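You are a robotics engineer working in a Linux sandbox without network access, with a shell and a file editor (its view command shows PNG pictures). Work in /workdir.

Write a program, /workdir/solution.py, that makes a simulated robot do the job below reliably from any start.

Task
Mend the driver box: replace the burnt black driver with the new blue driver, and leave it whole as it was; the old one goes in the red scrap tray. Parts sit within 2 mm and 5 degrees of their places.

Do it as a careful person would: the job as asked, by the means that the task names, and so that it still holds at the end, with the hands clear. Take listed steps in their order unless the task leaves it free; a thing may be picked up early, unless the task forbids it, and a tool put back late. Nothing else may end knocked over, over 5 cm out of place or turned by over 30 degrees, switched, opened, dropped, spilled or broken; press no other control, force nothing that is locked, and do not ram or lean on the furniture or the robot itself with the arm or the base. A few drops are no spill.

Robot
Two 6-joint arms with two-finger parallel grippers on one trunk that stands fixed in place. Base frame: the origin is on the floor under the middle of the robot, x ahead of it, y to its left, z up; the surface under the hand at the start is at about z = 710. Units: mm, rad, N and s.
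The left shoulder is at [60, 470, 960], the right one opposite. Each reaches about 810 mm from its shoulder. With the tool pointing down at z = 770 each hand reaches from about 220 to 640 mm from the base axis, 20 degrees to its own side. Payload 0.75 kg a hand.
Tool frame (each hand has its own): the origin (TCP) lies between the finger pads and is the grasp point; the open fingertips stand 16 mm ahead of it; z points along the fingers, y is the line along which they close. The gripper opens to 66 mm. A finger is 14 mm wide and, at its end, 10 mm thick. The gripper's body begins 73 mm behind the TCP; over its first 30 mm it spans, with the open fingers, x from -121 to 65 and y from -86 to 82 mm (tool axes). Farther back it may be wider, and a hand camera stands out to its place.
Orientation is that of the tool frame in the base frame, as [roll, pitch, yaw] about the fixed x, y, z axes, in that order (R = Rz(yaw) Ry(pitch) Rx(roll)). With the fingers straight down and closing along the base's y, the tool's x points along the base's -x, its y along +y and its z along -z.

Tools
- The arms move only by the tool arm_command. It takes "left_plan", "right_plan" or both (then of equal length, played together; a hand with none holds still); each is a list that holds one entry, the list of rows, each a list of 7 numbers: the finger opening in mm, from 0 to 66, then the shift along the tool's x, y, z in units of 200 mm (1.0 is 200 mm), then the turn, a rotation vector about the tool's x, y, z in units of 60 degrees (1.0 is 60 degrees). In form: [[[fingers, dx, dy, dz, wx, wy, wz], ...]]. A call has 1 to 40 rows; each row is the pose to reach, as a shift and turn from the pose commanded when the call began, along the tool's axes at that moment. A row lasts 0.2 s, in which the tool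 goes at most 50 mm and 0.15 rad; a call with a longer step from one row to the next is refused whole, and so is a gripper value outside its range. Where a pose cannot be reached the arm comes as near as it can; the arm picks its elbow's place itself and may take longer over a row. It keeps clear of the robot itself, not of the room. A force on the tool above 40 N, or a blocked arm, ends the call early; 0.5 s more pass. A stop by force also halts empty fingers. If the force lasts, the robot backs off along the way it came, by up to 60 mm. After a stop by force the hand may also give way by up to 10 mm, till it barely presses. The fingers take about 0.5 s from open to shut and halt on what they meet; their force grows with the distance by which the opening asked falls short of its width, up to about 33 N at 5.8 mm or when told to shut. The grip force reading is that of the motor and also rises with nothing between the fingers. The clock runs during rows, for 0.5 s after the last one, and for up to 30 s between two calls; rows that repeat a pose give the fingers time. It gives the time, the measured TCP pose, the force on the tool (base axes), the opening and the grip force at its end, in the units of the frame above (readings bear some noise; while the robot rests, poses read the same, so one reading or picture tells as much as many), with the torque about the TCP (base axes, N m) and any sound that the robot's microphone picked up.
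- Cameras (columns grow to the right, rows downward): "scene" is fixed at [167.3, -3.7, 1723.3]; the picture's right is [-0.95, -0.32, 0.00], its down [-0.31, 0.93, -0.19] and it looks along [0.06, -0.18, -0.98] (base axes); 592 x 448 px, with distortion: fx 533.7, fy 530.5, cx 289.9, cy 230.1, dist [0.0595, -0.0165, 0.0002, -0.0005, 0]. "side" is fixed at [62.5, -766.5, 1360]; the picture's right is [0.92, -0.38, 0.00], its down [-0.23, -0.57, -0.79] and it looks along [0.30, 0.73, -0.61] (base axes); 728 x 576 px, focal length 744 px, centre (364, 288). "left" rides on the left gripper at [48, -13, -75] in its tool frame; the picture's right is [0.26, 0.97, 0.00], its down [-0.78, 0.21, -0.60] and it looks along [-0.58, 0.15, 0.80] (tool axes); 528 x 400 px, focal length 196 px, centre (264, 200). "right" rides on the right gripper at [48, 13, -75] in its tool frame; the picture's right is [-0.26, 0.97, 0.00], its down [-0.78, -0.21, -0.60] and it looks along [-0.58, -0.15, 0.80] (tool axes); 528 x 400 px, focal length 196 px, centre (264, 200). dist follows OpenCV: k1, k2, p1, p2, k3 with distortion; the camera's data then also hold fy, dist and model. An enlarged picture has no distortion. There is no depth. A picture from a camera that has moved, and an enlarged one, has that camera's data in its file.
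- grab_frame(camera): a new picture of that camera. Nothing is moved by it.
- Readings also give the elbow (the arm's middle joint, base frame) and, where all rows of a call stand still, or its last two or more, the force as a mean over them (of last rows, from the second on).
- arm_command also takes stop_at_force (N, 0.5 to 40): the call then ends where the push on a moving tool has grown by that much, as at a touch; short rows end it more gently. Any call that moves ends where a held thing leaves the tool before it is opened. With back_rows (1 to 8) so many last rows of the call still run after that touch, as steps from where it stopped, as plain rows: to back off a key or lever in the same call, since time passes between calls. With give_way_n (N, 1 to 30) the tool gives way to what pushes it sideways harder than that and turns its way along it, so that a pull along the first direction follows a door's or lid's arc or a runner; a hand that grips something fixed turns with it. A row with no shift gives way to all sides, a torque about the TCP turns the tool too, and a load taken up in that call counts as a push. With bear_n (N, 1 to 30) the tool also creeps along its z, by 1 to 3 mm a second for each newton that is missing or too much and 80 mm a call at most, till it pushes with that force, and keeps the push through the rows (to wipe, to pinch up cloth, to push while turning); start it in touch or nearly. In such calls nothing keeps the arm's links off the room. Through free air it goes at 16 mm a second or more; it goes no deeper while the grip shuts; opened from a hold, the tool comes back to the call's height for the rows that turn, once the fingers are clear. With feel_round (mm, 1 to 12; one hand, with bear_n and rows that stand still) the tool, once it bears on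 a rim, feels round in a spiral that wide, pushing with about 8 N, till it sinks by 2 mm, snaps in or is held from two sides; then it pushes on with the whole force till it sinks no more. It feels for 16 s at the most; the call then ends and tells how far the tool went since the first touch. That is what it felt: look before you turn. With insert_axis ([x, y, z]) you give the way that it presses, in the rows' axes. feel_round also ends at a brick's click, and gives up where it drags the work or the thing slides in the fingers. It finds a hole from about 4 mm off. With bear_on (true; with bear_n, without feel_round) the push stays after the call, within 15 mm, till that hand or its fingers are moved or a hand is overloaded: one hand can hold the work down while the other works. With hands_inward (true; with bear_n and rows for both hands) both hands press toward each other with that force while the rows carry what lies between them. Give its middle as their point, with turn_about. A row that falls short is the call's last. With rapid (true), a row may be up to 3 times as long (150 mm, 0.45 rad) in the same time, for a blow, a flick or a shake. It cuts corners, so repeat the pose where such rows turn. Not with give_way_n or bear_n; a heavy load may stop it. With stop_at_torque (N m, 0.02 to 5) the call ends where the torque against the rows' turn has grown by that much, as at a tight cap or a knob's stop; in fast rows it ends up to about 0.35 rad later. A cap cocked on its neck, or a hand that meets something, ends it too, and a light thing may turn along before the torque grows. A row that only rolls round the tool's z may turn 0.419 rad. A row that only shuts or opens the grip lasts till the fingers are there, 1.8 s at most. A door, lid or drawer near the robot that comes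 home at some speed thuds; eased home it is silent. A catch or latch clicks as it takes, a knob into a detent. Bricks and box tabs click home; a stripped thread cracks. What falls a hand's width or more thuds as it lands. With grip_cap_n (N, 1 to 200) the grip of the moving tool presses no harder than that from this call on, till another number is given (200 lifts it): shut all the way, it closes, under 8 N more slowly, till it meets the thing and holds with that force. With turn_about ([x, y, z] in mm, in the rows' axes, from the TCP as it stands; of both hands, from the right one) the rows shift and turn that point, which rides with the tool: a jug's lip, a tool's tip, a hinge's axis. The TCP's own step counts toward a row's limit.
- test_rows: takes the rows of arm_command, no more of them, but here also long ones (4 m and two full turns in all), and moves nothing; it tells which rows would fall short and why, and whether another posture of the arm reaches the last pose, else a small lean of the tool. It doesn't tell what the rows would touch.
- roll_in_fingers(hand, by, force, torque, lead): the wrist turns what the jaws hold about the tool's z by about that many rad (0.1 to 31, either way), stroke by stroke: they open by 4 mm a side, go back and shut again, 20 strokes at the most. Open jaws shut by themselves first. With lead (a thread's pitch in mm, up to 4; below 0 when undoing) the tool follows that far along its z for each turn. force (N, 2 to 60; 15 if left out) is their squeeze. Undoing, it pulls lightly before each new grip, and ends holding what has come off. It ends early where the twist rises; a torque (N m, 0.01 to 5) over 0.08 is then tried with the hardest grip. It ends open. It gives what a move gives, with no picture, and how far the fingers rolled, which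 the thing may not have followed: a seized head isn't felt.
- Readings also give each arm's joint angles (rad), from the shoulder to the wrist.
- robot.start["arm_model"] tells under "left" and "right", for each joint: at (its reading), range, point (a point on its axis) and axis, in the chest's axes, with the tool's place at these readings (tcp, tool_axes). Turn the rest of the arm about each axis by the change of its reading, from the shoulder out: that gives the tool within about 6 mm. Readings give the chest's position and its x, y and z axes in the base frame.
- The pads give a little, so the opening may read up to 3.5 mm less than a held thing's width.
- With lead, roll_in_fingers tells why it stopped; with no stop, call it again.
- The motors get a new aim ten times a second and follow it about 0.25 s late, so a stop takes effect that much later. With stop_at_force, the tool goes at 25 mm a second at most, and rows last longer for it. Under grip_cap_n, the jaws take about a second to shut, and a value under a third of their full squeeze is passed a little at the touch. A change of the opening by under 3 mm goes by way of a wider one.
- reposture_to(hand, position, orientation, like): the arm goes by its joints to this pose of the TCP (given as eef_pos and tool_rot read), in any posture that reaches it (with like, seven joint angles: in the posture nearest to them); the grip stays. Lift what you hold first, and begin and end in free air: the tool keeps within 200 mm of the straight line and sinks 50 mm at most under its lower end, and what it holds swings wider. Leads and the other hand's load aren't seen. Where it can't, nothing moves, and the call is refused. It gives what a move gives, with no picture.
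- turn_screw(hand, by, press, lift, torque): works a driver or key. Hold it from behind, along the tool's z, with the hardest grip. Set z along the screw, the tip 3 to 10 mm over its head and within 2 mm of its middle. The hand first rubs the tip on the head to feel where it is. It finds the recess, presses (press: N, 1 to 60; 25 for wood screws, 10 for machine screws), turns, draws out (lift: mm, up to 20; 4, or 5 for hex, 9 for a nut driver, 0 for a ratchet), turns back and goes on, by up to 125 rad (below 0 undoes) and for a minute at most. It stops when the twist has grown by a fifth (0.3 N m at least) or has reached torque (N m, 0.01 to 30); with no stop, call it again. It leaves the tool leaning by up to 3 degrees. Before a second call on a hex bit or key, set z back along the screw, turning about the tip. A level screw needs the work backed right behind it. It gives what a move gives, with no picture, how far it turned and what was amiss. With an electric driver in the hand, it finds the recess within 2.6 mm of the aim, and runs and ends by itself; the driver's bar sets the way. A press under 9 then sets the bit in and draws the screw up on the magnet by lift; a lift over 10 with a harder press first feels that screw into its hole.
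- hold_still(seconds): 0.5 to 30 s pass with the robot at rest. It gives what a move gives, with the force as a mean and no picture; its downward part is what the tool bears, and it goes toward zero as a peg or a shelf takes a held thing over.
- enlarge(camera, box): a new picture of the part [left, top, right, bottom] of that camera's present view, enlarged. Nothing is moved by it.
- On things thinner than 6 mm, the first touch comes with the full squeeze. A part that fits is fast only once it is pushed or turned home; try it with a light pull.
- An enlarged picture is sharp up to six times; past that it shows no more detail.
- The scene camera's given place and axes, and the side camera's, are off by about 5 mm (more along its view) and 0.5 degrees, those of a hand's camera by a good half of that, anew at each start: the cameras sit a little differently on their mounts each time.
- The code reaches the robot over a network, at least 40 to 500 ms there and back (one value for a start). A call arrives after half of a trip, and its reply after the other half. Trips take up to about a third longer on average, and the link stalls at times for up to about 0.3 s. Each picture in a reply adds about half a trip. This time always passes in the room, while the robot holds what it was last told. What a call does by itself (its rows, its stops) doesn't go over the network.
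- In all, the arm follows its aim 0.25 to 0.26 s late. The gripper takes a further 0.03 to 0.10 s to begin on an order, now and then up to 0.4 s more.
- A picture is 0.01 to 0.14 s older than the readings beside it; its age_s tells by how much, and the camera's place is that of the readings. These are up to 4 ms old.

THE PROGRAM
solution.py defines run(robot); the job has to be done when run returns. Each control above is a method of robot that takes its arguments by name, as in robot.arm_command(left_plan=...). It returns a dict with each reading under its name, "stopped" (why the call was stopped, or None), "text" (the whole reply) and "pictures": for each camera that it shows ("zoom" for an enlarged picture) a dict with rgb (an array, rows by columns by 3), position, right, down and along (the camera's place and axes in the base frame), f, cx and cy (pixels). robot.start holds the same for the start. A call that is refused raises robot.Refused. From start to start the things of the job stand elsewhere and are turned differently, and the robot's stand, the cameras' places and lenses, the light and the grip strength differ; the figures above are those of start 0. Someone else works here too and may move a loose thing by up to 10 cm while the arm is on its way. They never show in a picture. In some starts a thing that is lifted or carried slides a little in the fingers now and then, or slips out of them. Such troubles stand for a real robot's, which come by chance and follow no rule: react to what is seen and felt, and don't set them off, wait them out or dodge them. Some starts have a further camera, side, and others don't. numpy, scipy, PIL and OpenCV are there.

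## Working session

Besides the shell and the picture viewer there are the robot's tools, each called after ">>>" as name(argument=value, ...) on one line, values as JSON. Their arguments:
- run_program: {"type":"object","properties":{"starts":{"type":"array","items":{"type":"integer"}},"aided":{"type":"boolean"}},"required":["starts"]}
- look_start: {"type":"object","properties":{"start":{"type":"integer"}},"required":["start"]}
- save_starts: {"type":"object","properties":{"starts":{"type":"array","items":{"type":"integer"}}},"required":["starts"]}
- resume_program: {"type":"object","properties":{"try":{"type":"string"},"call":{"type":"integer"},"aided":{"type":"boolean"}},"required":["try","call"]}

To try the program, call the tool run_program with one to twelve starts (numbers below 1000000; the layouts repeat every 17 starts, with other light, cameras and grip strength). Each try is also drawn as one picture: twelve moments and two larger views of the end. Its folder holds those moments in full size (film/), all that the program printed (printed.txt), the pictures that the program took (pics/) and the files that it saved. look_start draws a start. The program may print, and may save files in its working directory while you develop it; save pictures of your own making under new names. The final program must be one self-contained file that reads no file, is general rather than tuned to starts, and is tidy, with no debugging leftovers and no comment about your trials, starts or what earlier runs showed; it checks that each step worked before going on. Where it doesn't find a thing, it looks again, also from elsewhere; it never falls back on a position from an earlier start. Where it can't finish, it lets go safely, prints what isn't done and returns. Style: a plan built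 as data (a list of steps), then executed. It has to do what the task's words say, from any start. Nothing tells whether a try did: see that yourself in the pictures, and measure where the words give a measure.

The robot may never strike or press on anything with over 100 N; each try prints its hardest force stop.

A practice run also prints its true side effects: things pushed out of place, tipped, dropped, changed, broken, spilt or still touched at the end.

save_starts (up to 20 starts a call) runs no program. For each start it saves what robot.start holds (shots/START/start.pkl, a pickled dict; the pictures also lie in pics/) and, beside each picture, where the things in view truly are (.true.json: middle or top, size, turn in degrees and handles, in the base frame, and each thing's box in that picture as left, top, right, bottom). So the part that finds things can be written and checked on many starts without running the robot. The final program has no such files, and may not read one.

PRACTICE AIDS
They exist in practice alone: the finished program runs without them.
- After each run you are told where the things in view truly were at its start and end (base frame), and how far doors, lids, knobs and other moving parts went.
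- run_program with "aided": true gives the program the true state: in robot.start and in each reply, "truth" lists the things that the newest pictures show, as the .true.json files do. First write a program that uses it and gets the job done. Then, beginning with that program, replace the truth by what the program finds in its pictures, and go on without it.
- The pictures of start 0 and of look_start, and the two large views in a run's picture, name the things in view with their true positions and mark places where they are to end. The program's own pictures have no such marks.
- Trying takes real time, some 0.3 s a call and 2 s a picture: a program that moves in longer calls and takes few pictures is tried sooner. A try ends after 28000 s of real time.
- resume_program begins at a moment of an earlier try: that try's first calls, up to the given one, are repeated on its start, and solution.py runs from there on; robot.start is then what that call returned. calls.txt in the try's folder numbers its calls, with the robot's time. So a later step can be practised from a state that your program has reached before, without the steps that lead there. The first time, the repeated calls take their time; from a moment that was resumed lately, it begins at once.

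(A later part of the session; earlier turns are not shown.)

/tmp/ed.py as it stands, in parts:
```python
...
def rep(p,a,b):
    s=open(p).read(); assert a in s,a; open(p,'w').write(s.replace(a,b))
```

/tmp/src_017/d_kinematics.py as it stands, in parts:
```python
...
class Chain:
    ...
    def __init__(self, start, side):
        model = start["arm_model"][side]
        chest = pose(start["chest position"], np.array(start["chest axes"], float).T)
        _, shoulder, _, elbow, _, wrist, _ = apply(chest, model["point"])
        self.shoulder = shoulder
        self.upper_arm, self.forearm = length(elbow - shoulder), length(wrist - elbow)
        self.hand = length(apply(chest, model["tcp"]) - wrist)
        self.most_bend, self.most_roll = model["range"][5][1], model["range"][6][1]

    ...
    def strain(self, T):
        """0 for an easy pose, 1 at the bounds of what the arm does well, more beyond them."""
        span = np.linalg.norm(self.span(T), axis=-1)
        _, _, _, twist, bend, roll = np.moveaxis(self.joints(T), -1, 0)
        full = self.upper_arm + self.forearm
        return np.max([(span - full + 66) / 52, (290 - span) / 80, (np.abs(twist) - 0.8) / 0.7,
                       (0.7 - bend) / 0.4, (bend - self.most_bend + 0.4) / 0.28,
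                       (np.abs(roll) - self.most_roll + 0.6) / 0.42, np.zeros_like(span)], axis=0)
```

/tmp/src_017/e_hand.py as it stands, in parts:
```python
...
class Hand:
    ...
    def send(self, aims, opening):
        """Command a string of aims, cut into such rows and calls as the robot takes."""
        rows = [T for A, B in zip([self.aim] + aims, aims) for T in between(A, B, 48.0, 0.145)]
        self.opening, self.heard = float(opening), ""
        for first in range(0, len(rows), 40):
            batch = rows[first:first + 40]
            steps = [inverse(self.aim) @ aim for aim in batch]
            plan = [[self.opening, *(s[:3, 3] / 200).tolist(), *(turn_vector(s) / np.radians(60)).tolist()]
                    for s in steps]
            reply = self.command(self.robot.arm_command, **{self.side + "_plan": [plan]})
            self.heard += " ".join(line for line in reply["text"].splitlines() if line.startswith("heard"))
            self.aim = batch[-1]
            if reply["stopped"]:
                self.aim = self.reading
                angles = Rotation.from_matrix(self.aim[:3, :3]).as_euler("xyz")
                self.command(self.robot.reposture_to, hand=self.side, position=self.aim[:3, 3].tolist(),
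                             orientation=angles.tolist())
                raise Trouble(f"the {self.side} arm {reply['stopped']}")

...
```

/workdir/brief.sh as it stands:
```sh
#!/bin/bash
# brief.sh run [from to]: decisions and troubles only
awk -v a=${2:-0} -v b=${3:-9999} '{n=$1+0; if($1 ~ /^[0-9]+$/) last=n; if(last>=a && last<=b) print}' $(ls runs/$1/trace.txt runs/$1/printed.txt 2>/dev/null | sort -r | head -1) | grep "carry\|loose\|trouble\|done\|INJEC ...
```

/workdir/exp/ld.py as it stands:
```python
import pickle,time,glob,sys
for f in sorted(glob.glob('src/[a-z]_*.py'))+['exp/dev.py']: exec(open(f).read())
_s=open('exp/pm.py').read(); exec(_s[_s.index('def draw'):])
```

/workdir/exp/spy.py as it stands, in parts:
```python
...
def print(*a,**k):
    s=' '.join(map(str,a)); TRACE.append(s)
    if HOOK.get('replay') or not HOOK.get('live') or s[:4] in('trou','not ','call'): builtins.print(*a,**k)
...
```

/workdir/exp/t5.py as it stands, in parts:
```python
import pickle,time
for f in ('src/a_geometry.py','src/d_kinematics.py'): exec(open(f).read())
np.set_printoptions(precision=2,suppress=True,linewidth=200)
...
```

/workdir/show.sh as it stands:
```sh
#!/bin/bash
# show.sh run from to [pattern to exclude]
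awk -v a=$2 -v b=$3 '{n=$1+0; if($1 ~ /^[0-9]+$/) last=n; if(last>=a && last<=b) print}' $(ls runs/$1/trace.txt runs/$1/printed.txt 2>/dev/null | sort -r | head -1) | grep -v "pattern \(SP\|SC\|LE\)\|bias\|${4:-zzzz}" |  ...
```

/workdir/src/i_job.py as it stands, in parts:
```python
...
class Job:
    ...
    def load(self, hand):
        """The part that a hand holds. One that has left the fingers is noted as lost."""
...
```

```bash
cd /workdir; ./show.sh 020_start108 62 100 "driver fits"; python - <<'E'
import pickle,numpy as np
L=pickle.load(open('runs/020_start108/log.pkl','rb'))
for i in range(80,90):
    k,a,o=L[i]
    if k=='arm_command': print(i,o['left_joint angles'],[l for l in o['text'].splitlines() if 'reach' in l])
E
grep -l "out of reach" runs/0[12]*/calls.txt | head; python - <<'E'
import pickle,glob
for f in sorted(glob.glob('/workdir/runs/0[12]*/log.pkl'))[-22:]:
    try: L=pickle.load(open(f,'rb'))
    except Exception as e: continue
    for i,e in enumerate(L):
        if e[0]=='arm_command' and not isinstance(e[2],str):
            for l in e[2]['text'].splitlines():
                if 'reach' in l or 'short' in l: print(f.split('/')[-2],i,l[:220])
E
```

```text
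   62 138.4 loose burnt driver right True (410 -153 714 y-31 t0) [([405.0, -159.0, 726.0], -32.0, 0)]
done: put the burnt driver in the scrap tray
   62 138.4 carry new driver left grasp (-0 -10 3 y90 t60) firm False to (523 174 721 y-30 t100) False
   63 146.5 move r 23 (300 -340 1020 y-130 t155) miss [-0.9 -0.7 4.0 | 0.9 -1.0 0.1] w 23.7 Fz 0.7
   64 152.5 move l 24 (543 246 789 y-178 t160) miss [-3.3 1.9 -10.5 | 0.7 1.4 0.2] w 35.9 Fz 2.2
   65 152.5 loose new driver left True (538 247 721 y-88 t100) [([548.0, 242.0, 718.0], 92.0, 100)]
   66 154.5 move l 1 (543 247 753 y-178 t160) miss [0.8 -1.0 0.9 | 0.1 -0.0 -0.1] w 35.9 Fz 1.9
   67 154.5 loose new driver left True (537 247 721 y-88 t100) [([548.0, 242.0, 718.0], 92.0, 100)]
   68 156.8 move l 1 (542 247 729 y-178 t160) miss [0.9 -0.6 1.1 | -0.0 -0.3 0.0] w 35.9 Fz 1.3
   69 157.7 move l 1 (543 246 730 y-178 t159) miss [-0.4 -0.4 -0.4 | -0.2 0.1 -0.0] w 35.9 Fz -0.8
   71 160.9 move l 1 (542 247 769 y-178 t160) miss [-2.2 0.4 -5.5 | 0.1 0.6 -0.0] w 22.6 Fz -3.8
   72 160.9 hold True [-0.1 2.6 1.2 | 4.7 -3.3 -1.4]
   72 160.9 carry new driver left grasp (1 -12 3 y98 t65) firm False to (523 174 721 y-30 t100) False
   73 166.3 move l 10 (526 178 772 y-124 t164) miss [0.3 1.6 -0.9 | -0.1 -0.3 -0.1] w 22.6 Fz 1.5
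   74 166.3 hold True [0.6 0.9 -0.4 | 2.0 -4.2 -0.9]
   75 168.0 move l 1 (526 179 742 y-124 t162) miss [-0.3 -0.6 -1.7 | 0.2 0.3 0.2] w 22.6 Fz 2.4
   76 169.6 move l 1 (526 179 726 y-124 t162) miss [0.0 -0.1 4.7 | 0.2 0.0 0.2] w 22.6 Fz 10.3
   77 170.5 move l 1 (526 179 731 y-124 t162) miss [0.2 -0.1 0.5 | 0.1 0.1 0.0] w 22.6 Fz -0.8
   79 174.1 move l 1 (526 179 776 y-124 t162) miss [-1.4 -0.1 -6.0 | 0.1 0.5 -0.0] w 35.6 Fz -2.8
   80 174.1 loose new driver left True (522 172 721 y-30 t100) [([526.0, 181.0, 718.0], 150.0, 100)]
   80 174.1 carry new driver left grasp (1 -11 28 y90 t135) firm False to (424 184 710 y120 t0) False
   81 184.8 move l 19 (537 197 787 y60 t125) miss [-0.7 -1.0 -0.5 | 0.1 0.2 -0.0] w 27.7 Fz 3.1
   82 184.8 loose new driver left True (528 175 721 y-32 t100) [([526.0, 181.0, 718.0], 150.0, 100)]
   83 186.6 move l 1 (544 199 751 y58 t125) miss [-3.1 -0.9 10.7 | 0.6 -0.3 0.7] w 27.7 Fz 2.6
   84 186.6 loose new driver left True (528 175 721 y-32 t100) [([526.0, 181.0, 718.0], 150.0, 100)]
   85 188.3 move l 1 (544 199 727 y58 t125) miss [-2.6 -2.4 31.4 | 0.2 -0.9 0.8] w 27.7 Fz 1.4
   86 189.7 move l 1 (544 199 741 y58 t125) miss [-2.0 -2.9 19.4 | 0.2 -0.7 0.9] w 27.7 Fz 2.6
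   87 191.0 move l 1 (546 200 724 y58 t125) miss [-1.8 -5.0 35.6 | 0.3 -1.1 1.2] w 27.7 Fz 1.7
   88 192.4 move l 1 (544 199 741 y58 t125) miss [4.7 -5.5 24.9 | 0.1 -1.9 1.4] w 27.7 Fz 0.0
   89 193.2 move l 1 (546 202 724 y58 t125) miss [2.7 -8.5 41.7 | 0.1 -1.9 1.4] w 27.7 Fz 0.9
   90 194.8 move l 1 (544 199 741 y58 t125) miss [5.2 -8.8 31.1 | -0.2 -1.6 1.0] w 27.7 Fz -0.7
   91 196.1 move l 1 (543 202 724 y58 t125) miss [13.4 -14.4 57.0 | -0.5 -2.4 1.6] w 27.7 Fz 0.1
   92 197.3 move l 1 (556 187 781 y56 t126) miss [16.1 -10.8 35.3 | 0.2 -1.1 1.5] w 27.7 Fz -1.3
   94 199.9 move l 1 (572 176 817 y57 t127) miss [8.4 -8.1 29.3 | 0.8 -1.2 1.3] w 0.0 Fz -2.4
   96 203.7 move l 1 (578 168 884 y58 t128) miss [6.8 -6.2 -3.8 | 0.4 -2.1 0.8] w 28.1 Fz -1.2
trouble: the fingers shut to 0 mm, which is not on the new driver
   97 205.2 move l 34 (300 340 1020 y130 t155) miss [295.4 -183.3 -117.3 | -22.2 -8.1 -60.6] w 28.1 Fz 0.9
   98 205.2 loose new driver scene True (522 175 721 y-30 t100) [([526.0, 181.0, 718.0], 150.0, 100)]
  100 207.2 move l 33 (300 340 1020 y130 t155) miss [295.2 -184.3 -114.8 | -22.1 -8.6 -60.8] w 28.1 Fz 0.9
81 [0.251, 1.121, 0.0, 0.89, 0.89, 1.515, -2.056] []
83 [0.243, 1.223, 0.0, 0.775, 0.895, 1.553, -2.059] ['left hand out of reach, approached as far as the arm can: row 3 (row 3: joint 2 at its end (1 is at the shoulder); short by 11.0 mm and 0.017 rad)']
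85 [0.244, 1.229, 0.0, 0.775, 0.899, 1.541, -2.073] ['left hand out of reach, approached as far as the arm can: row 2 (row 2: joint 2 at its end (1 is at the shoulder); short by 4.0 mm and 0.017 rad)']
86 [0.246, 1.23, 0.0, 0.764, 0.899, 1.548, -2.063] ['left hand out of reach, approached as far as the arm can: row 3 (row 3: joint 2 at its end (1 is at the shoulder); short by 4.0 mm and 0.0 rad)']
87 [0.246, 1.23, 0.0, 0.764, 0.897, 1.539, -2.063] ['left hand out of reach, approached as far as the arm can: row 4 (row 4: joint 2 at its end (1 is at the shoulder); short by 5.0 mm and 0.0 rad)']
88 [0.248, 1.232, 0.0, 0.737, 0.899, 1.545, -2.051] []
89 [0.248, 1.232, 0.0, 0.737, 0.899, 1.545, -2.051] ['left hand out of reach, approached as far as the arm can: row 1 (row 1: joint 2 at its end (1 is at the shoulder); short by 20.0 mm and 0.035 rad)']
020_start108 83 left hand out of reach, approached as far as the arm can: row 3 (row 3: joint 2 at its end (1 is at the shoulder); short by 11.0 mm and 0.017 rad)
020_start108 85 left hand out of reach, approached as far as the arm can: row 2 (row 2: joint 2 at its end (1 is at the shoulder); short by 4.0 mm and 0.017 rad)
020_start108 86 left hand out of reach, approached as far as the arm can: row 3 (row 3: joint 2 at its end (1 is at the shoulder); short by 4.0 mm and 0.0 rad)
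020_start108 87 left hand out of reach, approached as far as the arm can: row 4 (row 4: joint 2 at its end (1 is at the shoulder); short by 5.0 mm and 0.0 rad)
020_start108 89 left hand out of reach, approached as far as the arm can: row 1 (row 1: joint 2 at its end (1 is at the shoulder); short by 20.0 mm and 0.035 rad)
020_start108 91 left hand out of reach, approached as far as the arm can: row 4 (row 4: joint 2 at its end (1 is at the shoulder); short by 6.0 mm and 0.0 rad)
020_start108 96 left hand out of reach, approached as far as the arm can: row 1 (row 1: joint 2 at its end (1 is at the shoulder); short by 16.0 mm and 0.0 rad)
020_start108 97 left hand out of reach, approached as far as the arm can: row 4 (row 4: joint 2 at its end (1 is at the shoulder); short by 15.0 mm and 0.035 rad)
020_start108 99 left hand out of reach, approached as far as the arm can: row 1 (row 1: joint 2 at its end (1 is at the shoulder); short by 47.0 mm and 0.087 rad)
020_start108 102 left hand out of reach, approached as far as the arm can: row 2 (row 2: the arm is stretched; short by 47.0 mm and 0.07 rad)
020_start108 105 left hand out of reach, approached as far as the arm can: row 27 (row 27: joint 2 at its end (1 is at the shoulder); short by 21.0 mm and 0.017 rad)
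020_start108 106 left hand out of reach, approached as far as the arm can: row 1 (row 1: joint 2 at its end (1 is at the shoulder); short by 27.0 mm and 0.035 rad)
```

```bash
cd /workdir; cat exp/ed.py exp/t12.py; python - <<'E'
import pickle,glob,numpy as np
for f in sorted(glob.glob('/workdir/runs/0[12]*/log.pkl'))[-22:]:
    try: L=pickle.load(open(f,'rb'))
    except Exception as e: continue
    J={s:np.array([e[2][s+'_joint angles'] for e in L if e[0]=='arm_command' and not isinstance(e[2],str)]) for s in('left','right')}
    A=np.vstack(list(J.values()))
    print(f.split('/')[-2],A.min(0),A.max(0))
E
```

```text
def sub(p,a,b,new):
    s=open(p).read(); i=s.index(a); j=s.index(b,i) if b else len(s); open(p,'w').write(s[:i]+new+s[j:])
def rep(p,a,b):
    s=open(p).read(); assert a in s,a; open(p,'w').write(s.replace(a,b))
exec(open('exp/ld.py').read())
import json
def tru(s):
    T={}
    for f in glob.glob(f'shots/{s}/pics/*.true.json')+glob.glob(f'shots/{s+17}/pics/*.true.json')+glob.glob(f'shots/{s+34}/pics/*.true.json'):
        for t in json.load(open(f))['things']:
            if 'centre' in t and not(t['name']=='blue driver' and t['centre'][2]>750): T[t['name']]=t
    return T
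class R: pass
def world(s):
    t=tru(s); r=R(); r.start=pickle.load(open(f'shots/{s}/start.pkl','rb')); H=[Hand(r,k) for k in ('left','right')]; B=Bench()
    P=lambda n,z:flat_pose(*t[n]['centre'][:2],z,np.radians(t[n]['yaw']+90))
    B.box=P('stepper driver box',752); B.scrap_tray=P('red scrap tray',710); B.spares_tray=P('green spares tray',710)
    B.leaflet=P('leaflet',710)@pose((-96,0,0)) if 'leaflet' in t else (flat_pose(610,-30,710,-.15) if s%17==6 else flat_pose(t['blue driver']['centre'][0]+50,0,710))
    B.spare.pose=P('blue driver',t['blue driver']['foot_top_z'][0])
    if s%17==6: B.spare.pose=flat_pose(548,242,710,np.radians(92))@DRIVER_STOPS[1]
    bx,by=B.box[:2,3]; B.table=np.array([(x,y) for x in np.arange(220,620,35.) for y in np.arange(-455,456,35.) if x>bx-165 and abs(y-by+40)<365])
    return B,H,t
def desc(c): 
    T=c.place@c.grasp.pose; g=c.grasp.pose
    return '%s head %4.0f tilt %3.0f firm %d -> %s yaw %4.0f up %.1f final %d'%(c.hand.side[0],np.degrees(np.arctan2(g[1,1],g[0,1]))-90,np.degrees(np.arcsin(g[2,0])),c.grasp.firm,np.round(c.place[:2,3]),np.degrees(yaw_of(c.place)),c.place[2,2],c.final)
if __name__=='__main__':
  for s in range(17):
    B,H,t=world(s); t0=time.time(); print('start',s,'leaflet' in t)
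    def do(p,goals,costs=0,plug=False):
        for i in range(4):
            try: c=plan_carry(B,H,p,goals,costs,plug)
            except Trouble as e: print('   ',e); return
            print('   ',p.name[:5],desc(c)); p.plugged=False; p.pose=c.place
            if c.final: return
    g=free_places(B,B.hood,B.hood.stops[:1],60); d=np.array([length(T[:2,3]-B.spare.pose[:2,3]) for T in g]); 
    do(B.hood,g,np.maximum(0,190-d)/40+np.array([length(T[:2,3]-B.box[:2,3])/300+max(0,170-abs(T[1,3]))/100 for T in g]))
    B.slots=('good',None,'good','good'); B.burnt.home=B.spare.home=pose((0,-19,3)); B.burnt.plugged=True
    do(B.burnt,[B.scrap_tray@flat_pose(x,y,4,a) for x in (-12,0,12) for y in (-15,0,15) for a in np.radians(range(0,360,30))])
    do(B.spare,[B.box@B.spare.home],0,True); B.spare.plugged=True
    do(B.hood,[B.box,B.box@flat_pose(0,0,0,np.pi)],0,True); print('    %.1fs'%(time.time()-t0))
013_start13 [ 0.304 -0.531  0.     1.107 -0.398  0.958 -0.635] [1.185 0.834 0.    2.258 0.274 1.246 2.32 ]
013_start7 [ 0.311 -0.534  0.     0.899 -0.531  0.693 -1.382] [1.283 1.061 0.    2.278 0.318 1.333 2.409]
015_start17 [ 0.271 -0.536  0.     0.632 -0.354  0.689 -0.979] [1.37  1.054 0.    2.271 0.347 1.436 2.452]
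015_start19 [ 0.283 -0.536  0.     0.806 -0.344  0.733 -2.239] [1.262 1.107 0.    2.26  0.3   1.466 2.428]
015_start23 [ 0.237 -0.552  0.     0.848 -0.71   0.574 -2.079] [1.175 1.206 0.    2.264 0.927 1.634 2.265]
015_start24 [ 0.307 -0.531  0.     1.173 -0.527  0.97  -0.663] [1.293 0.782 0.    2.257 0.312 1.393 2.379]
016_start19 [ 0.312 -0.534  0.     1.098 -0.161  0.976 -0.661] [1.138 0.862 0.    2.258 0.284 1.466 2.393]
016_start2 [ 0.295 -0.529  0.     1.115 -0.375  0.983 -0.661] [1.297 0.855 0.    2.255 0.291 1.408 2.391]
016_start24 [ 0.243 -0.534  0.     1.176 -0.25   0.801 -0.67 ] [1.148 0.784 0.    2.258 0.307 1.393 2.37 ]
016_start5 [ 0.323 -0.562  0.     1.084 -0.525  0.974 -0.682] [1.292 0.88  0.    2.272 0.274 1.517 2.166]
017_start24 [-0.002 -0.538  0.     0.906 -0.562  0.951 -1.365] [1.312 1.08  0.    2.255 0.899 1.696 2.377]
017_start5 [ 0.29  -0.562  0.     1.101 -0.565  0.883 -0.967] [1.293 0.904 0.    2.276 0.276 1.517 2.499]
018_start12 [ 0.321 -0.531  0.     1.107 -0.185  1.021 -0.649] [1.121 0.466 0.    2.258 0.279 1.684 1.171]
018_start3 [ 0.307 -0.593  0.     0.6   -0.396  0.73  -1.182] [1.374 1.225 0.    2.299 0.862 1.983 2.445]
019_start12 [ 0.075 -0.532  0.     1.031 -0.969  0.471 -2.522] [1.283 0.929 0.    2.262 0.962 2.056 1.203]
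019_start3 [ 0.298 -0.597  0.     1.086 -0.867  0.623 -2.131] [1.363 1.009 0.    2.286 1.077 1.742 2.484]
020_start102 [ 0.248 -0.579  0.     0.833 -0.356  0.586 -0.99 ] [1.346 1.098 0.    2.306 0.353 1.621 2.431]
020_start103 [ 0.307 -0.607  0.     0.607 -0.527  0.62  -2.388] [1.197 1.197 0.    2.323 0.312 1.398 2.346]
020_start104 [ 0.288 -0.555  0.     0.777 -0.382  0.682 -2.238] [1.279 1.105 0.    2.265 0.305 1.471 2.557]
020_start105 [ 0.316 -0.565  0.     0.806 -0.387  0.66  -2.133] [1.374 1.016 0.    2.283 0.264 1.534 1.332]
020_start106 [ 0.267 -0.545  0.     0.977 -0.216  0.66  -2.499] [1.234 0.901 0.    2.262 0.262 1.625 1.258]
020_start108 [ 0.243 -0.557  0.     0.241 -1.152  0.557 -2.073] [1.175 1.264 0.    2.264 0.915 1.693 2.281]
```

```bash
cd /workdir; cp -r src /tmp/src_020; python - <<'E'
exec(open('exp/ed.py').read())
p='src/d_kinematics.py'
rep(p,'''self.most_bend, self.most_roll = model["range"][5][1], model["range"][6][1]''','''self.most_dip, self.most_bend, self.most_roll = (model["range"][joint][1] for joint in (1, 5, 6))''')
rep(p,'''_, _, _, twist, bend, roll =''','''_, dip, _, twist, bend, roll =''')
rep(p,'''(290 - span) / 80, (np.abs(twist) - 0.8) / 0.7,
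                       (0.7 - bend) / 0.4, (bend - self.most_bend + 0.4) / 0.28,''','''(290 - span) / 80, (dip - self.most_dip + 0.27) / 0.2,
                       (np.abs(twist) - 0.8) / 0.7, (0.7 - bend) / 0.4, (bend - self.most_bend + 0.4) / 0.28,''')
p='src/e_hand.py'
rep(p,'''            if reply["stopped"]:
''','''            stopped = reply["stopped"] or "out of reach" in reply["text"] and "cannot reach that far"
            if stopped:
''')
rep(p,'''arm {reply['stopped']}")''','''arm stopped: {stopped}")''')
E
python exp/t12.py
```

```text
start 0 True
    hood r head   90 tilt   0 firm 1 -> [ 430. -245.] yaw    0 up 1.0 final 1
    burnt r head    0 tilt  10 firm 1 -> [ 267. -245.] yaw    0 up 1.0 final 1
    new d l head    0 tilt -15 firm 1 -> [305. -79.] yaw    0 up 1.0 final 1
    hood r head   90 tilt   0 firm 1 -> [305. -60.] yaw    0 up 1.0 final 1
    3.4s
start 1 False
    hood r head  -90 tilt  10 firm 1 -> [ 535. -280.] yaw    0 up 1.0 final 1
    burnt r head -180 tilt   5 firm 1 -> [ 417. -245.] yaw    0 up 1.0 final 1
    new d r head    0 tilt  20 firm 1 -> [360. -70.] yaw  150 up 1.0 final 0
    new d r head -180 tilt   5 firm 1 -> [455. -79.] yaw    0 up 1.0 final 1
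    hood r head  -90 tilt  10 firm 1 -> [455. -60.] yaw    0 up 1.0 final 1
    4.3s
start 2 True
    hood l head  -90 tilt -10 firm 1 -> [465. 175.] yaw    0 up 1.0 final 1
    burnt r head -180 tilt  -5 firm 1 -> [ 317. -195.] yaw    0 up 1.0 final 1
    new d r head    0 tilt   0 firm 1 -> [355. -29.] yaw    0 up 1.0 final 1
    hood l head   90 tilt   5 firm 1 -> [355. -10.] yaw    0 up 1.0 final 1
    3.0s
start 3 True
    hood r head   90 tilt -10 firm 1 -> [ 430. -175.] yaw    0 up 1.0 final 1
    burnt r head    0 tilt   0 firm 1 -> [ 267. -145.] yaw    0 up 1.0 final 1
    new d l head -180 tilt -10 firm 1 -> [305.  21.] yaw    0 up 1.0 final 1
    hood r head   90 tilt -10 firm 1 -> [305.  40.] yaw    0 up 1.0 final 1
    3.0s
start 4 True
    hood r head   90 tilt   0 firm 1 -> [ 395. -175.] yaw  -30 up 1.0 final 1
    burnt r head    0 tilt   5 firm 1 -> [ 267. -195.] yaw    0 up 1.0 final 1
    new d l head -180 tilt   0 firm 1 -> [305. -29.] yaw    0 up 1.0 final 1
    hood r head   90 tilt   0 firm 1 -> [305. -10.] yaw    0 up 1.0 final 1
    2.9s
start 5 True
    hood r head  -90 tilt   0 firm 1 -> [ 500. -210.] yaw    0 up 1.0 final 1
    burnt r head    0 tilt   5 firm 1 -> [ 355. -245.] yaw    0 up 1.0 final 1
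    new d l head    0 tilt   5 firm 1 -> [290. -35.] yaw   60 up 1.0 final 0
    new d r head    0 tilt   5 firm 1 -> [405. -79.] yaw    0 up 1.0 final 1
    hood r head  -90 tilt   0 firm 1 -> [405. -60.] yaw    0 up 1.0 final 1
    3.6s
start 6 False
    hood l head   90 tilt  10 firm 1 -> [360. 175.] yaw    0 up 1.0 final 1
    burnt r head -180 tilt  30 firm 1 -> [ 405. -175.] yaw  -30 up 1.0 final 1
    new d l head  -90 tilt -60 firm 0 -> [529. 164.] yaw  150 up -0.2 final 0
    new d l head   90 tilt  45 firm 0 -> [570. 140.] yaw    0 up 1.0 final 0
    new d l head    0 tilt -20 firm 1 -> [455.  21.] yaw    0 up 1.0 final 1
    hood l head   90 tilt  10 firm 1 -> [455.  40.] yaw    0 up 1.0 final 1
    6.8s
start 7 True
    hood r head  -90 tilt   0 firm 1 -> [ 465. -280.] yaw    0 up 1.0 final 1
    burnt r head    0 tilt   5 firm 1 -> [ 355. -245.] yaw    0 up 1.0 final 1
    new d r head  -90 tilt  -5 firm 0 -> [290. -70.] yaw  180 up 1.0 final 0
    new d r head -180 tilt   0 firm 1 -> [405. -79.] yaw    0 up 1.0 final 1
    hood r head  -90 tilt   0 firm 1 -> [405. -60.] yaw    0 up 1.0 final 1
    3.8s
start 8 True
    hood r head  -90 tilt  10 firm 1 -> [ 570. -245.] yaw    0 up 1.0 final 1
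    burnt r head -180 tilt   5 firm 1 -> [ 417. -245.] yaw    0 up 1.0 final 1
    new d r head -180 tilt  25 firm 1 -> [455. -79.] yaw    0 up 1.0 final 1
    hood r head  -90 tilt  10 firm 1 -> [455. -60.] yaw    0 up 1.0 final 1
    2.6s
start 9 True
    hood r head  -90 tilt  10 firm 1 -> [ 570. -245.] yaw    0 up 1.0 final 1
    burnt r head -180 tilt   5 firm 1 -> [ 417. -245.] yaw    0 up 1.0 final 1
    new d l head    0 tilt -10 firm 1 -> [360.   0.] yaw    0 up 1.0 final 0
    new d r head -180 tilt   5 firm 1 -> [455. -79.] yaw    0 up 1.0 final 1
    hood r head  -90 tilt  10 firm 1 -> [455. -60.] yaw    0 up 1.0 final 1
    4.5s
start 10 True
    hood l head  -90 tilt   0 firm 1 -> [290. 105.] yaw    0 up 1.0 final 1
    burnt l head    0 tilt -25 firm 1 -> [343. -95.] yaw  -60 up 1.0 final 1
    new d l head -180 tilt   0 firm 1 -> [405.  71.] yaw    0 up 1.0 final 1
    hood l head  -90 tilt   0 firm 1 -> [405.  90.] yaw    0 up 1.0 final 1
    2.2s
start 11 True
    hood l head   90 tilt  25 firm 1 -> [500. 210.] yaw    0 up 1.0 final 1
    burnt r head -180 tilt  15 firm 1 -> [ 417. -195.] yaw  -30 up 1.0 final 1
    new d r head    0 tilt -10 firm 1 -> [455. -29.] yaw    0 up 1.0 final 1
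    hood l head   90 tilt  20 firm 1 -> [455. -10.] yaw    0 up 1.0 final 1
    2.0s
start 12 True
    hood r head  -90 tilt  15 firm 1 -> [ 430. -175.] yaw    0 up 1.0 final 1
    burnt r head    0 tilt -15 firm 1 -> [ 305. -145.] yaw  -30 up 1.0 final 1
    new d l head -180 tilt   0 firm 1 -> [355.  21.] yaw    0 up 1.0 final 1
    hood r head  -90 tilt  10 firm 1 -> [355.  40.] yaw    0 up 1.0 final 1
    2.8s
start 13 False
    hood r head  -90 tilt   0 firm 1 -> [ 535. -315.] yaw    0 up 1.0 final 1
    burnt r head    0 tilt   0 firm 1 -> [ 417. -295.] yaw    0 up 1.0 final 1
    new d l head -180 tilt -30 firm 1 -> [360. -70.] yaw  150 up 1.0 final 0
    new d r head    0 tilt   0 firm 1 -> [ 455. -129.] yaw    0 up 1.0 final 1
    hood r head  -90 tilt   0 firm 1 -> [ 455. -110.] yaw    0 up 1.0 final 1
    3.8s
start 14 True
    hood r head   90 tilt   0 firm 1 -> [ 500. -210.] yaw    0 up 1.0 final 1
    burnt r head    0 tilt   5 firm 1 -> [ 355. -245.] yaw    0 up 1.0 final 1
    new d l head    0 tilt  -5 firm 1 -> [290. -35.] yaw  -30 up 1.0 final 0
    new d r head    0 tilt   0 firm 1 -> [405. -79.] yaw    0 up 1.0 final 1
    hood r head   90 tilt   0 firm 1 -> [405. -60.] yaw    0 up 1.0 final 1
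    3.9s
start 15 True
    hood r head   90 tilt   0 firm 1 -> [ 430. -280.] yaw    0 up 1.0 final 1
    burnt r head    0 tilt   5 firm 1 -> [ 317. -245.] yaw    0 up 1.0 final 1
    new d l head    0 tilt -25 firm 1 -> [355. -79.] yaw    0 up 1.0 final 1
    hood r head   90 tilt   0 firm 1 -> [355. -60.] yaw    0 up 1.0 final 1
    3.2s
start 16 True
    hood r head   90 tilt   0 firm 1 -> [ 430. -175.] yaw    0 up 1.0 final 1
    burnt r head    0 tilt  10 firm 1 -> [ 267. -245.] yaw    0 up 1.0 final 1
    new d l head    0 tilt -15 firm 1 -> [305. -79.] yaw    0 up 1.0 final 1
    hood r head   90 tilt   0 firm 1 -> [305. -60.] yaw    0 up 1.0 final 1
    3.1s
```

```bash
cd /workdir; for s in 102 103 104 105 106; do echo == $s; ./brief.sh 020_start$s | grep -v "loose\|^done" | cut -c1-120; grep "fingers\b\|finger fit" runs/020_start$s/trace.txt | grep -v trouble| tail -4; done
```

```text
== 102
20  52.8 carry hood right grasp (0 0 34 y-90 t180) firm True to (417 -189 710 y0 t0) True
[27] ['heard: pop'] None
33  77.1 carry hood right grasp (-0 -0 34 y-90 t179) firm True to (417 -189 710 y0 t0) True
43  97.5 carry burnt driver right grasp (3 0 30 y180 t170) firm True to (260 -250 714 y0 t0) True
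[53] ['heard: pop'] None
54 114.5 carry burnt driver right grasp (3 0 30 y180 t170) firm True to (260 -250 714 y0 t0) True
62 127.0 carry new driver left grasp (-2 0 30 y180 t165) firm True to (312 -68 755 y-0 t0) True
67 137.5 carry new driver left grasp (1 0 30 y90 t180) firm False to (347 91 710 y90 t0) False
76 155.2 carry new driver left grasp (1 1 29 y90 t179) firm False to (347 91 710 y90 t0) False
84 167.9 carry new driver right grasp (-2 0 30 y180 t165) firm True to (312 -68 755 y-0 t0) True
94 190.8 carry new driver right grasp (-3 -0 30 y180 t166) firm True to (312 -68 755 y-0 t0) True
[101] ['heard: snap'] None
107 210.8 carry hood right grasp (0 0 34 y-90 t180) firm True to (312 -49 752 y-0 t0) True
122 235.3 carry hood right grasp (0 -1 34 y-90 t179) firm True to (312 -49 752 y-0 t0) True
[132] ['heard: snap'] None
calls 139 pics 49 robot time 266.2 real 401 cpu 48
   11  22.7 finger fit 0.98 308
   11  22.7 fingers left [ 8.34  0.22 -3.31]
   16  41.2 finger fit 0.99 272
   16  41.2 fingers right [2.43 3.66 2.54]
== 103
19  52.4 carry hood right grasp (0 1 34 y-90 t175) firm True to (527 -261 710 y180 t0) True
[30] ['heard: pop'] None
34  81.7 carry hood right grasp (-0 0 34 y-90 t174) firm True to (527 -261 710 y180 t0) True
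46 110.9 carry burnt driver right grasp (1 0 30 y180 t180) firm True to (405 -250 714 y0 t0) True
[54] ['heard: pop'] None
55 132.1 carry burnt driver right grasp (1 0 30 y180 t180) firm True to (405 -250 714 y0 t0) True
63 145.0 carry new driver right grasp (4 -0 30 y-0 t165) firm True to (457 -70 755 y-0 t0) True
trouble: the fingers shut to 17 mm, which is not on the new driver
84 194.3 carry new driver right grasp (4 0 30 y180 t165) firm True to (351 -51 710 y150 t0) False
99 223.2 carry new driver right grasp (4 0 31 y-180 t165) firm True to (351 -51 710 y150 t0) False
108 239.4 carry new driver right grasp (0 0 30 y180 t175) firm True to (456 -70 755 y-0 t0) True
117 252.7 carry new driver right grasp (2 0 29 y179 t176) firm True to (456 -70 755 y-0 t0) True
[124] ['heard: snap'] None
130 274.6 carry hood right grasp (0 1 34 y-90 t175) firm True to (456 -51 752 y180 t0) True
[138] [] stopped in row 5 (right hand): the held thing left the tool; the commanded pose is now the measured one
trouble: the right arm stopped in row 5 (right hand): the held thing left the tool; the commanded pose is now the measur
trouble: the hood slipped out of the fingers
153 340.5 carry hood right grasp (-0 2 34 y90 t170) firm True to (456 -51 752 y180 t0) True
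164 361.7 carry hood right grasp (0 2 34 y90 t170) firm True to (456 -51 752 y180 t0) True
[175] ['heard: snap'] None
[178] ['heard: pop'] None
calls 182 pics 61 robot time 397.8 real 596 cpu 87
   11  26.9 finger fit 0.93 252
   11  26.9 fingers left [ 0.9  -2.44  4.68]
   15  41.4 finger fit 0.94 281
   15  41.4 fingers right [5.46 0.11 0.69]
== 104
19  55.4 carry hood left grasp (-0 -2 34 y-90 t170) firm True to (461 165 710 y180 t0) True
[26] ['heard: pop'] None
31  83.4 carry hood left grasp (0 -1 35 y-90 t170) firm True to (461 165 710 y180 t0) True
43 111.9 carry burnt driver right grasp (2 0 30 y180 t175) firm True to (305 -210 714 y0 t0) True
[52] ['heard: pop'] None
53 137.7 carry burnt driver right grasp (2 0 30 y180 t175) firm True to (305 -210 714 y0 t0) True
61 152.2 carry new driver right grasp (2 -0 30 y-0 t175) firm True to (356 -29 755 y-1 t0) True
70 168.7 carry new driver right grasp (0 -0 30 y-0 t176) firm True to (356 -29 755 y-1 t0) True
[78] ['heard: snap'] None
trouble: the new driver does not sit in its place
91 224.7 carry new driver right grasp (1 0 30 y180 t180) firm True to (355 -29 755 y-0 t0) True
[101] ['heard: pop'] None
103 248.4 carry new driver right grasp (-0 0 29 y180 t180) firm True to (355 -29 755 y-0 t0) True
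[110] ['heard: snap'] None
116 269.4 carry hood left grasp (0 -1 34 y90 t175) firm True to (355 -10 752 y180 t0) True
126 294.1 carry hood left grasp (-0 0 35 y90 t175) firm True to (355 -10 752 y180 t0) True
[136] ['heard: snap'] None
calls 143 pics 53 robot time 331.8 real 506 cpu 54
   11  29.1 finger fit 0.96 283
   11  29.1 fingers left [2.1  0.03 0.83]
   15  44.3 finger fit 0.93 283
   15  44.3 fingers right [ 1.27 -0.02 -0.84]
== 105
21  66.0 carry hood right grasp (-0 2 34 y90 t170) firm True to (407 -166 710 y180 t0) True
[31] ['heard: pop'] None
33  93.7 carry hood right grasp (3 2 34 y90 t170) firm True to (407 -166 710 y180 t0) True
45 123.2 carry burnt driver right grasp (-2 0 30 y180 t165) firm True to (255 -155 714 y174 t0) True
trouble: the fingers shut to 16 mm, which is not on the burnt driver
63 178.8 carry burnt driver right grasp (3 0 30 y180 t170) firm True to (255 -155 714 y-6 t0) True
trouble: the fingers shut to 17 mm, which is not on the burnt driver
80 226.0 carry burnt driver right grasp (-1 0 30 y-0 t170) firm True to (255 -155 714 y174 t0) True
trouble: the fingers shut to 17 mm, which is not on the burnt driver
97 278.4 carry burnt driver right grasp (3 -0 30 y-0 t170) firm True to (255 -155 714 y-6 t0) True
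trouble: the fingers shut to 17 mm, which is not on the burnt driver
114 330.8 carry burnt driver right grasp (3 0 30 y180 t170) firm True to (255 -155 714 y-6 t0) True
trouble: the right fingers meet something on their way down
130 378.4 carry burnt driver right grasp (-2 0 30 y180 t165) firm True to (255 -155 714 y174 t0) True
trouble: the fingers shut to 17 mm, which is not on the burnt driver
150 433.3 carry burnt driver right grasp (-1 0 30 y-0 t170) firm True to (255 -155 714 y174 t0) True
trouble: the fingers shut to 18 mm, which is not on the burnt driver
not done: put the burnt driver in the scrap tray; plug the new driver in; put the hood back; move the hands clear
calls 164 pics 54 robot time 470.4 real 621 cpu 73
   11  29.4 finger fit 0.98 291
   11  29.4 fingers left [ 3.05  1.92 -0.69]
   16  48.6 finger fit 0.83 273
   16  48.6 fingers right [ 4.83  2.57 -6.48]
== 106
19  49.7 carry hood right grasp (0 0 34 y90 t180) firm True to (411 -195 710 y180 t0) True
[31] ['heard: pop'] None
33  79.3 carry hood right grasp (0 2 35 y90 t180) firm True to (411 -195 710 y180 t0) True
44 100.6 carry burnt driver right grasp (3 0 30 y180 t170) firm True to (260 -210 714 y0 t0) True
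[54] ['heard: pop'] None
55 126.9 carry burnt driver right grasp (3 0 30 y180 t170) firm True to (260 -210 714 y0 t0) True
63 141.2 carry new driver left grasp (0 0 30 y-0 t175) firm True to (306 -39 755 y0 t0) True
73 166.5 carry new driver left grasp (1 0 30 y0 t176) firm True to (306 -39 755 y0 t0) True
[86] ['heard: snap'] None
trouble: the new driver does not sit in its place
99 223.0 carry new driver right grasp (1 0 30 y180 t180) firm True to (307 -39 755 y0 t0) True
[109] ['heard: pop'] None
111 245.1 carry new driver right grasp (-1 -0 32 y180 t180) firm True to (307 -39 755 y0 t0) True
[119] ['heard: snap'] None
trouble: the new driver does not sit in its place
132 293.9 carry new driver right grasp (1 0 30 y180 t180) firm True to (307 -39 755 y0 t0) True
[142] ['heard: pop'] None
144 317.4 carry new driver right grasp (1 -0 30 y180 t180) firm True to (307 -39 755 y0 t0) True
[151] ['heard: snap'] None
trouble: the new driver does not sit in its place
164 364.8 carry new driver right grasp (1 0 30 y180 t180) firm True to (306 -39 755 y0 t0) True
[175] ['heard: pop'] None
177 389.5 carry new driver right grasp (1 -0 30 y180 t179) firm True to (306 -39 755 y0 t0) True
[184] ['heard: snap'] None
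190 410.8 carry hood right grasp (0 0 34 y90 t180) firm True to (306 -20 752 y-180 t0) True
203 435.4 carry hood right grasp (-0 -0 33 y90 t179) firm True to (306 -20 752 y-180 t0) True
[217] ['heard: snap'] None
[220] ['heard: pop'] None
calls 224 pics 79 robot time 480.6 real 713 cpu 79
   11  23.8 finger fit 1.00 279
   11  23.8 fingers left [ 1.12 -0.21  2.08]
   15  38.1 finger fit 0.96 315
   15  38.1 fingers right [ 6.66  1.05 -6.61]
```

```bash
cd /workdir; ./show.sh 020_start103 166 182; echo; ./show.sh 020_start106 210 224;  echo; ./show.sh 020_start104 130 143; ls runs/020_start103
```

```text
  166 366.5 hood fit 0.96 500 [0.1 -0.2 0.1 | -0.1 -0.3 -0.1]
  166 366.5 hold True [-0.2 -0.5 0.2 | -0.1 0.1 0.1]
  166 366.5 box fit 1.00 29 [1.9 -0.1 -0.1 | -0.0 -0.1 -0.3]
  166 366.5 offset [-6.3 -1.4 41.1 | -0.7 0.4 0.2]
  167 369.4 move r 1 (456 -53 803 y-90 t170) miss [4.0 1.9 1.0 | 0.4 -0.7 0.0] w 47.2 Fz 0.8
  168 369.4 hood fit 0.96 499 [-0.0 -0.0 0.0 | -0.0 0.1 0.0]
  168 369.4 hold True [-0.2 -0.5 0.2 | -0.1 0.1 0.1]
  168 369.4 box fit 0.97 29 [0.1 -0.0 -0.0 | 0.0 -0.0 0.1]
  168 369.4 offset [4.3 2.5 18.2 | 0.4 -0.6 -0.1]
  169 372.4 move r 1 (456 -53 792 y-90 t170) miss [1.1 0.5 2.4 | 0.1 -0.1 -0.0] w 47.2 Fz 5.2
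  170 372.4 hood fit 0.96 502 [-0.0 -0.0 0.0 | -0.1 0.0 -0.0]
  170 372.4 hold True [-0.2 -0.4 0.2 | -0.0 0.0 0.1]
  170 372.4 box fit 0.93 28 [0.3 -0.0 -0.0 | 0.0 -0.0 0.2]
  170 372.4 offset [1.3 1.4 8.9 | 0.2 -0.2 -0.3]
  171 374.9 move r 1 (455 -54 803 y-90 t170) miss [0.9 -1.6 -7.0 | -0.4 0.5 -0.6] w 47.2 Fz -7.1
  172 376.1 move r 1 (455 -54 792 y-90 t170) miss [1.6 1.2 2.8 | 0.2 -0.0 0.3] w 47.2 Fz 1.9
  173 376.1 hood fit 0.96 501 [-0.1 -0.2 0.0 | -0.3 0.1 -0.0]
  173 376.1 hold True [-0.1 -0.3 0.2 | 0.3 -0.1 0.1]
  173 376.1 box fit 0.90 27 [-0.2 0.0 0.0 | -0.0 0.0 -0.1]
  173 376.1 offset [1.2 0.8 9.4 | -0.1 -0.0 0.4]
  174 380.6 push -8 miss [0.0 -1.6 3.5 | -0.0 0.4 -0.1] w 47.2 Fz 17.7
   [175] ['heard: snap'] None
  175 382.8 push -13 miss [-0.2 -2.9 -0.5 | -0.2 0.5 -0.2] w 47.2 Fz 28.3
  176 384.1 move r 1 (457 -55 785 y-91 t170) miss [-0.2 -0.5 0.6 | -0.2 -0.1 -0.0] w 47.2 Fz -5.2
  177 384.1 hood fit 0.96 466 [0.0 0.5 0.7 | 1.3 -0.1 -0.1]
  177 384.1 hold True [-0.1 -0.8 0.9 | -1.0 -0.0 -0.1]
  177 384.1 box fit 0.89 83 [1.0 -1.5 1.3 | 0.4 0.6 -0.6]
  177 384.1 offset [0.0 -0.1 0.0 | 0.6 -0.3 0.3]
   [178] ['heard: pop'] None
  178 386.2 move r 1 (456 -53 785 y-90 t170) miss [-0.4 -0.4 0.6 | -0.0 0.2 0.2] w 47.2 Fz -2.5
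  180 389.7 move r 1 (456 -53 832 y-90 t170) miss [0.8 0.6 3.9 | 0.2 -0.2 0.4] w 65.9 Fz -2.1
  181 389.7 box fit 0.93 462 [-0.2 0.4 1.3 | 0.5 0.5 0.3]
  181 389.7 hood fit 0.99 368 [0.3 -0.1 0.2 | -0.2 -0.5 0.1]
done: put the hood back
  182 397.8 move r 27 (300 -340 1020 y-130 t155) miss [-3.2 -1.0 10.9 | 0.8 -2.2 0.2] w 65.9 Fz 1.8
done: move the hands clear
calls 182 pics 61 robot time 397.8 real 596 cpu 87

  210 450.2 move r 1 (305 -21 802 y-90 t179) miss [-0.4 1.5 0.8 | 0.3 0.1 0.2] w 47.1 Fz -2.6
  211 451.9 move r 1 (305 -21 791 y-90 t179) miss [0.6 1.8 2.8 | 0.3 -0.2 0.3] w 47.1 Fz 1.7
  212 451.9 hood fit 0.97 480 [0.1 -0.1 0.0 | -0.2 -0.1 0.0]
  212 451.9 hold True [-0.4 0.9 0.9 | 1.3 0.5 0.3]
  212 451.9 box fit 0.92 78 [0.2 -1.6 1.1 | 0.1 -0.2 -0.2]
  212 451.9 offset [-0.7 1.8 7.6 | -0.0 0.0 0.5]
  213 455.1 move r 1 (306 -22 802 y-90 t179) miss [0.4 1.4 1.3 | 0.1 0.1 -0.0] w 47.1 Fz -2.4
  214 456.9 move r 1 (306 -22 791 y-90 t179) miss [0.9 1.3 2.8 | 0.1 -0.1 0.0] w 47.1 Fz 4.2
  215 456.9 hood fit 0.99 506 [-0.0 0.0 0.0 | 0.0 0.1 -0.0]
  215 456.9 hold True [-0.3 0.9 0.9 | 1.2 0.4 0.3]
  215 456.9 box fit 0.89 54 [0.1 -0.7 -0.0 | 0.2 -0.0 -0.0]
  215 456.9 offset [0.0 -0.7 9.0 | -0.0 0.1 0.0]
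  216 461.5 push -8 miss [-0.3 0.6 3.8 | 0.1 -0.3 0.1] w 47.1 Fz 17.7
   [217] ['heard: snap'] None
  217 463.5 push -13 miss [-1.0 2.6 -0.9 | 0.4 -0.3 0.4] w 47.4 Fz 22.9
  218 464.7 move r 1 (305 -18 784 y-90 t178) miss [-0.2 0.2 -0.3 | -0.1 0.1 -0.1] w 47.4 Fz -1.1
  219 464.7 hood fit 0.98 485 [0.4 -0.2 1.1 | -0.6 -0.9 -0.0]
  219 464.7 hold True [-0.7 1.1 1.9 | 1.8 1.3 0.3]
  219 464.7 box fit 0.83 75 [-0.5 1.9 -0.2 | -0.1 -0.1 0.1]
  219 464.7 offset [-0.6 -0.0 -0.0 | -0.1 -1.0 0.2]
   [220] ['heard: pop'] None
  220 467.7 move r 1 (305 -20 784 y-90 t178) miss [0.3 0.4 0.2 | 0.0 -0.1 0.1] w 47.4 Fz -3.9
  222 471.6 move r 1 (305 -20 830 y-90 t178) miss [0.2 -0.4 0.5 | 0.2 -0.1 0.1] w 65.5 Fz -3.0
  223 471.6 box fit 0.94 516 [1.1 -0.7 -0.2 | -0.2 -1.5 -0.1]
  223 471.6 hood fit 0.97 395 [-0.2 -0.0 0.0 | -0.1 0.2 0.1]
done: put the hood back
  224 480.6 move r 25 (300 -340 1020 y-130 t155) miss [-3.0 0.4 5.0 | 1.2 -1.4 0.2] w 65.5 Fz 1.1
done: move the hands clear
calls 224 pics 79 robot time 480.6 real 713 cpu 79

  130 302.5 hood fit 0.97 504 [-0.0 -0.0 0.0 | -0.0 0.1 0.0]
  130 302.5 hold True [0.0 -1.6 -0.8 | -0.3 0.1 -0.0]
  130 302.5 box fit 0.97 78 [-0.4 -0.3 1.1 | -0.0 0.3 0.0]
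  130 302.5 offset [-1.0 -2.6 16.7 | -0.3 -0.3 0.2]
  131 305.5 move l 1 (355 -11 793 y-90 t175) miss [-0.5 -1.0 2.7 | -0.3 0.0 0.2] w 47.6 Fz 4.0
  132 305.5 hood fit 0.98 513 [-0.0 0.3 0.0 | 0.6 0.0 0.0]
  132 305.5 hold True [0.1 -1.9 -0.8 | -0.9 0.0 0.0]
  132 305.5 box fit 0.98 128 [0.0 0.3 -0.1 | 0.1 -0.0 -0.0]
  132 305.5 offset [-2.2 -2.3 8.9 | 0.0 0.2 0.3]
  133 308.5 move l 1 (357 -9 804 y-90 t174) miss [-0.7 2.5 -6.9 | 0.8 0.5 0.3] w 47.6 Fz -2.9
  134 310.0 move l 1 (357 -9 793 y-90 t174) miss [-0.6 -0.4 1.2 | -0.2 0.3 -0.1] w 47.6 Fz 1.2
  135 310.0 hood fit 0.98 511 [0.0 0.1 0.0 | 0.2 -0.0 0.0]
  135 310.0 hold True [0.1 -2.0 -0.8 | -1.2 0.1 0.0]
  135 310.0 box fit 0.95 124 [0.1 -0.3 -0.2 | -0.0 0.0 0.0]
  135 310.0 offset [-0.9 0.3 7.4 | -0.1 0.4 -0.1]
   [136] ['heard: snap'] None
  136 314.9 push -8 miss [2.5 0.7 -0.1 | -0.0 -0.3 0.0] w 47.6 Fz 17.3
  137 316.1 move l 1 (357 -9 787 y-90 t174) miss [-0.1 -0.1 -0.1 | -0.1 0.0 -0.0] w 47.6 Fz -0.6
  138 316.1 hood fit 0.98 512 [0.1 0.1 0.1 | 0.2 -0.2 0.0]
  138 316.1 hold True [-0.1 -2.1 -0.8 | -1.3 0.3 0.0]
  138 316.1 box fit 0.94 125 [0.0 0.3 -0.1 | -0.0 -0.0 -0.0]
  138 316.1 offset [0.0 -0.1 -0.1 | 0.0 -0.3 -0.0]
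  139 318.9 move l 1 (355 -11 787 y-90 t174) miss [1.7 0.8 0.1 | 0.1 -0.1 0.1] w 47.6 Fz -0.9
  141 323.0 move l 1 (355 -10 832 y-90 t174) miss [0.1 0.4 0.0 | -0.1 -0.1 0.4] w 65.5 Fz -2.9
  142 323.0 box fit 0.97 578 [0.0 -0.4 0.0 | -0.1 -0.2 0.0]
  142 323.0 hood fit 0.98 430 [0.1 0.0 -0.0 | -0.0 -0.1 -0.0]
done: put the hood back
  143 331.8 move l 27 (300 340 1020 y130 t155) miss [-2.8 0.4 6.6 | -1.5 -1.2 0.2] w 65.5 Fz 1.3
done: move the hands clear
calls 143 pics 53 robot time 331.8 real 506 cpu 54
calls.txt
film
film.png
log.pkl
pics
printed.txt
solution.py
trace.txt
```

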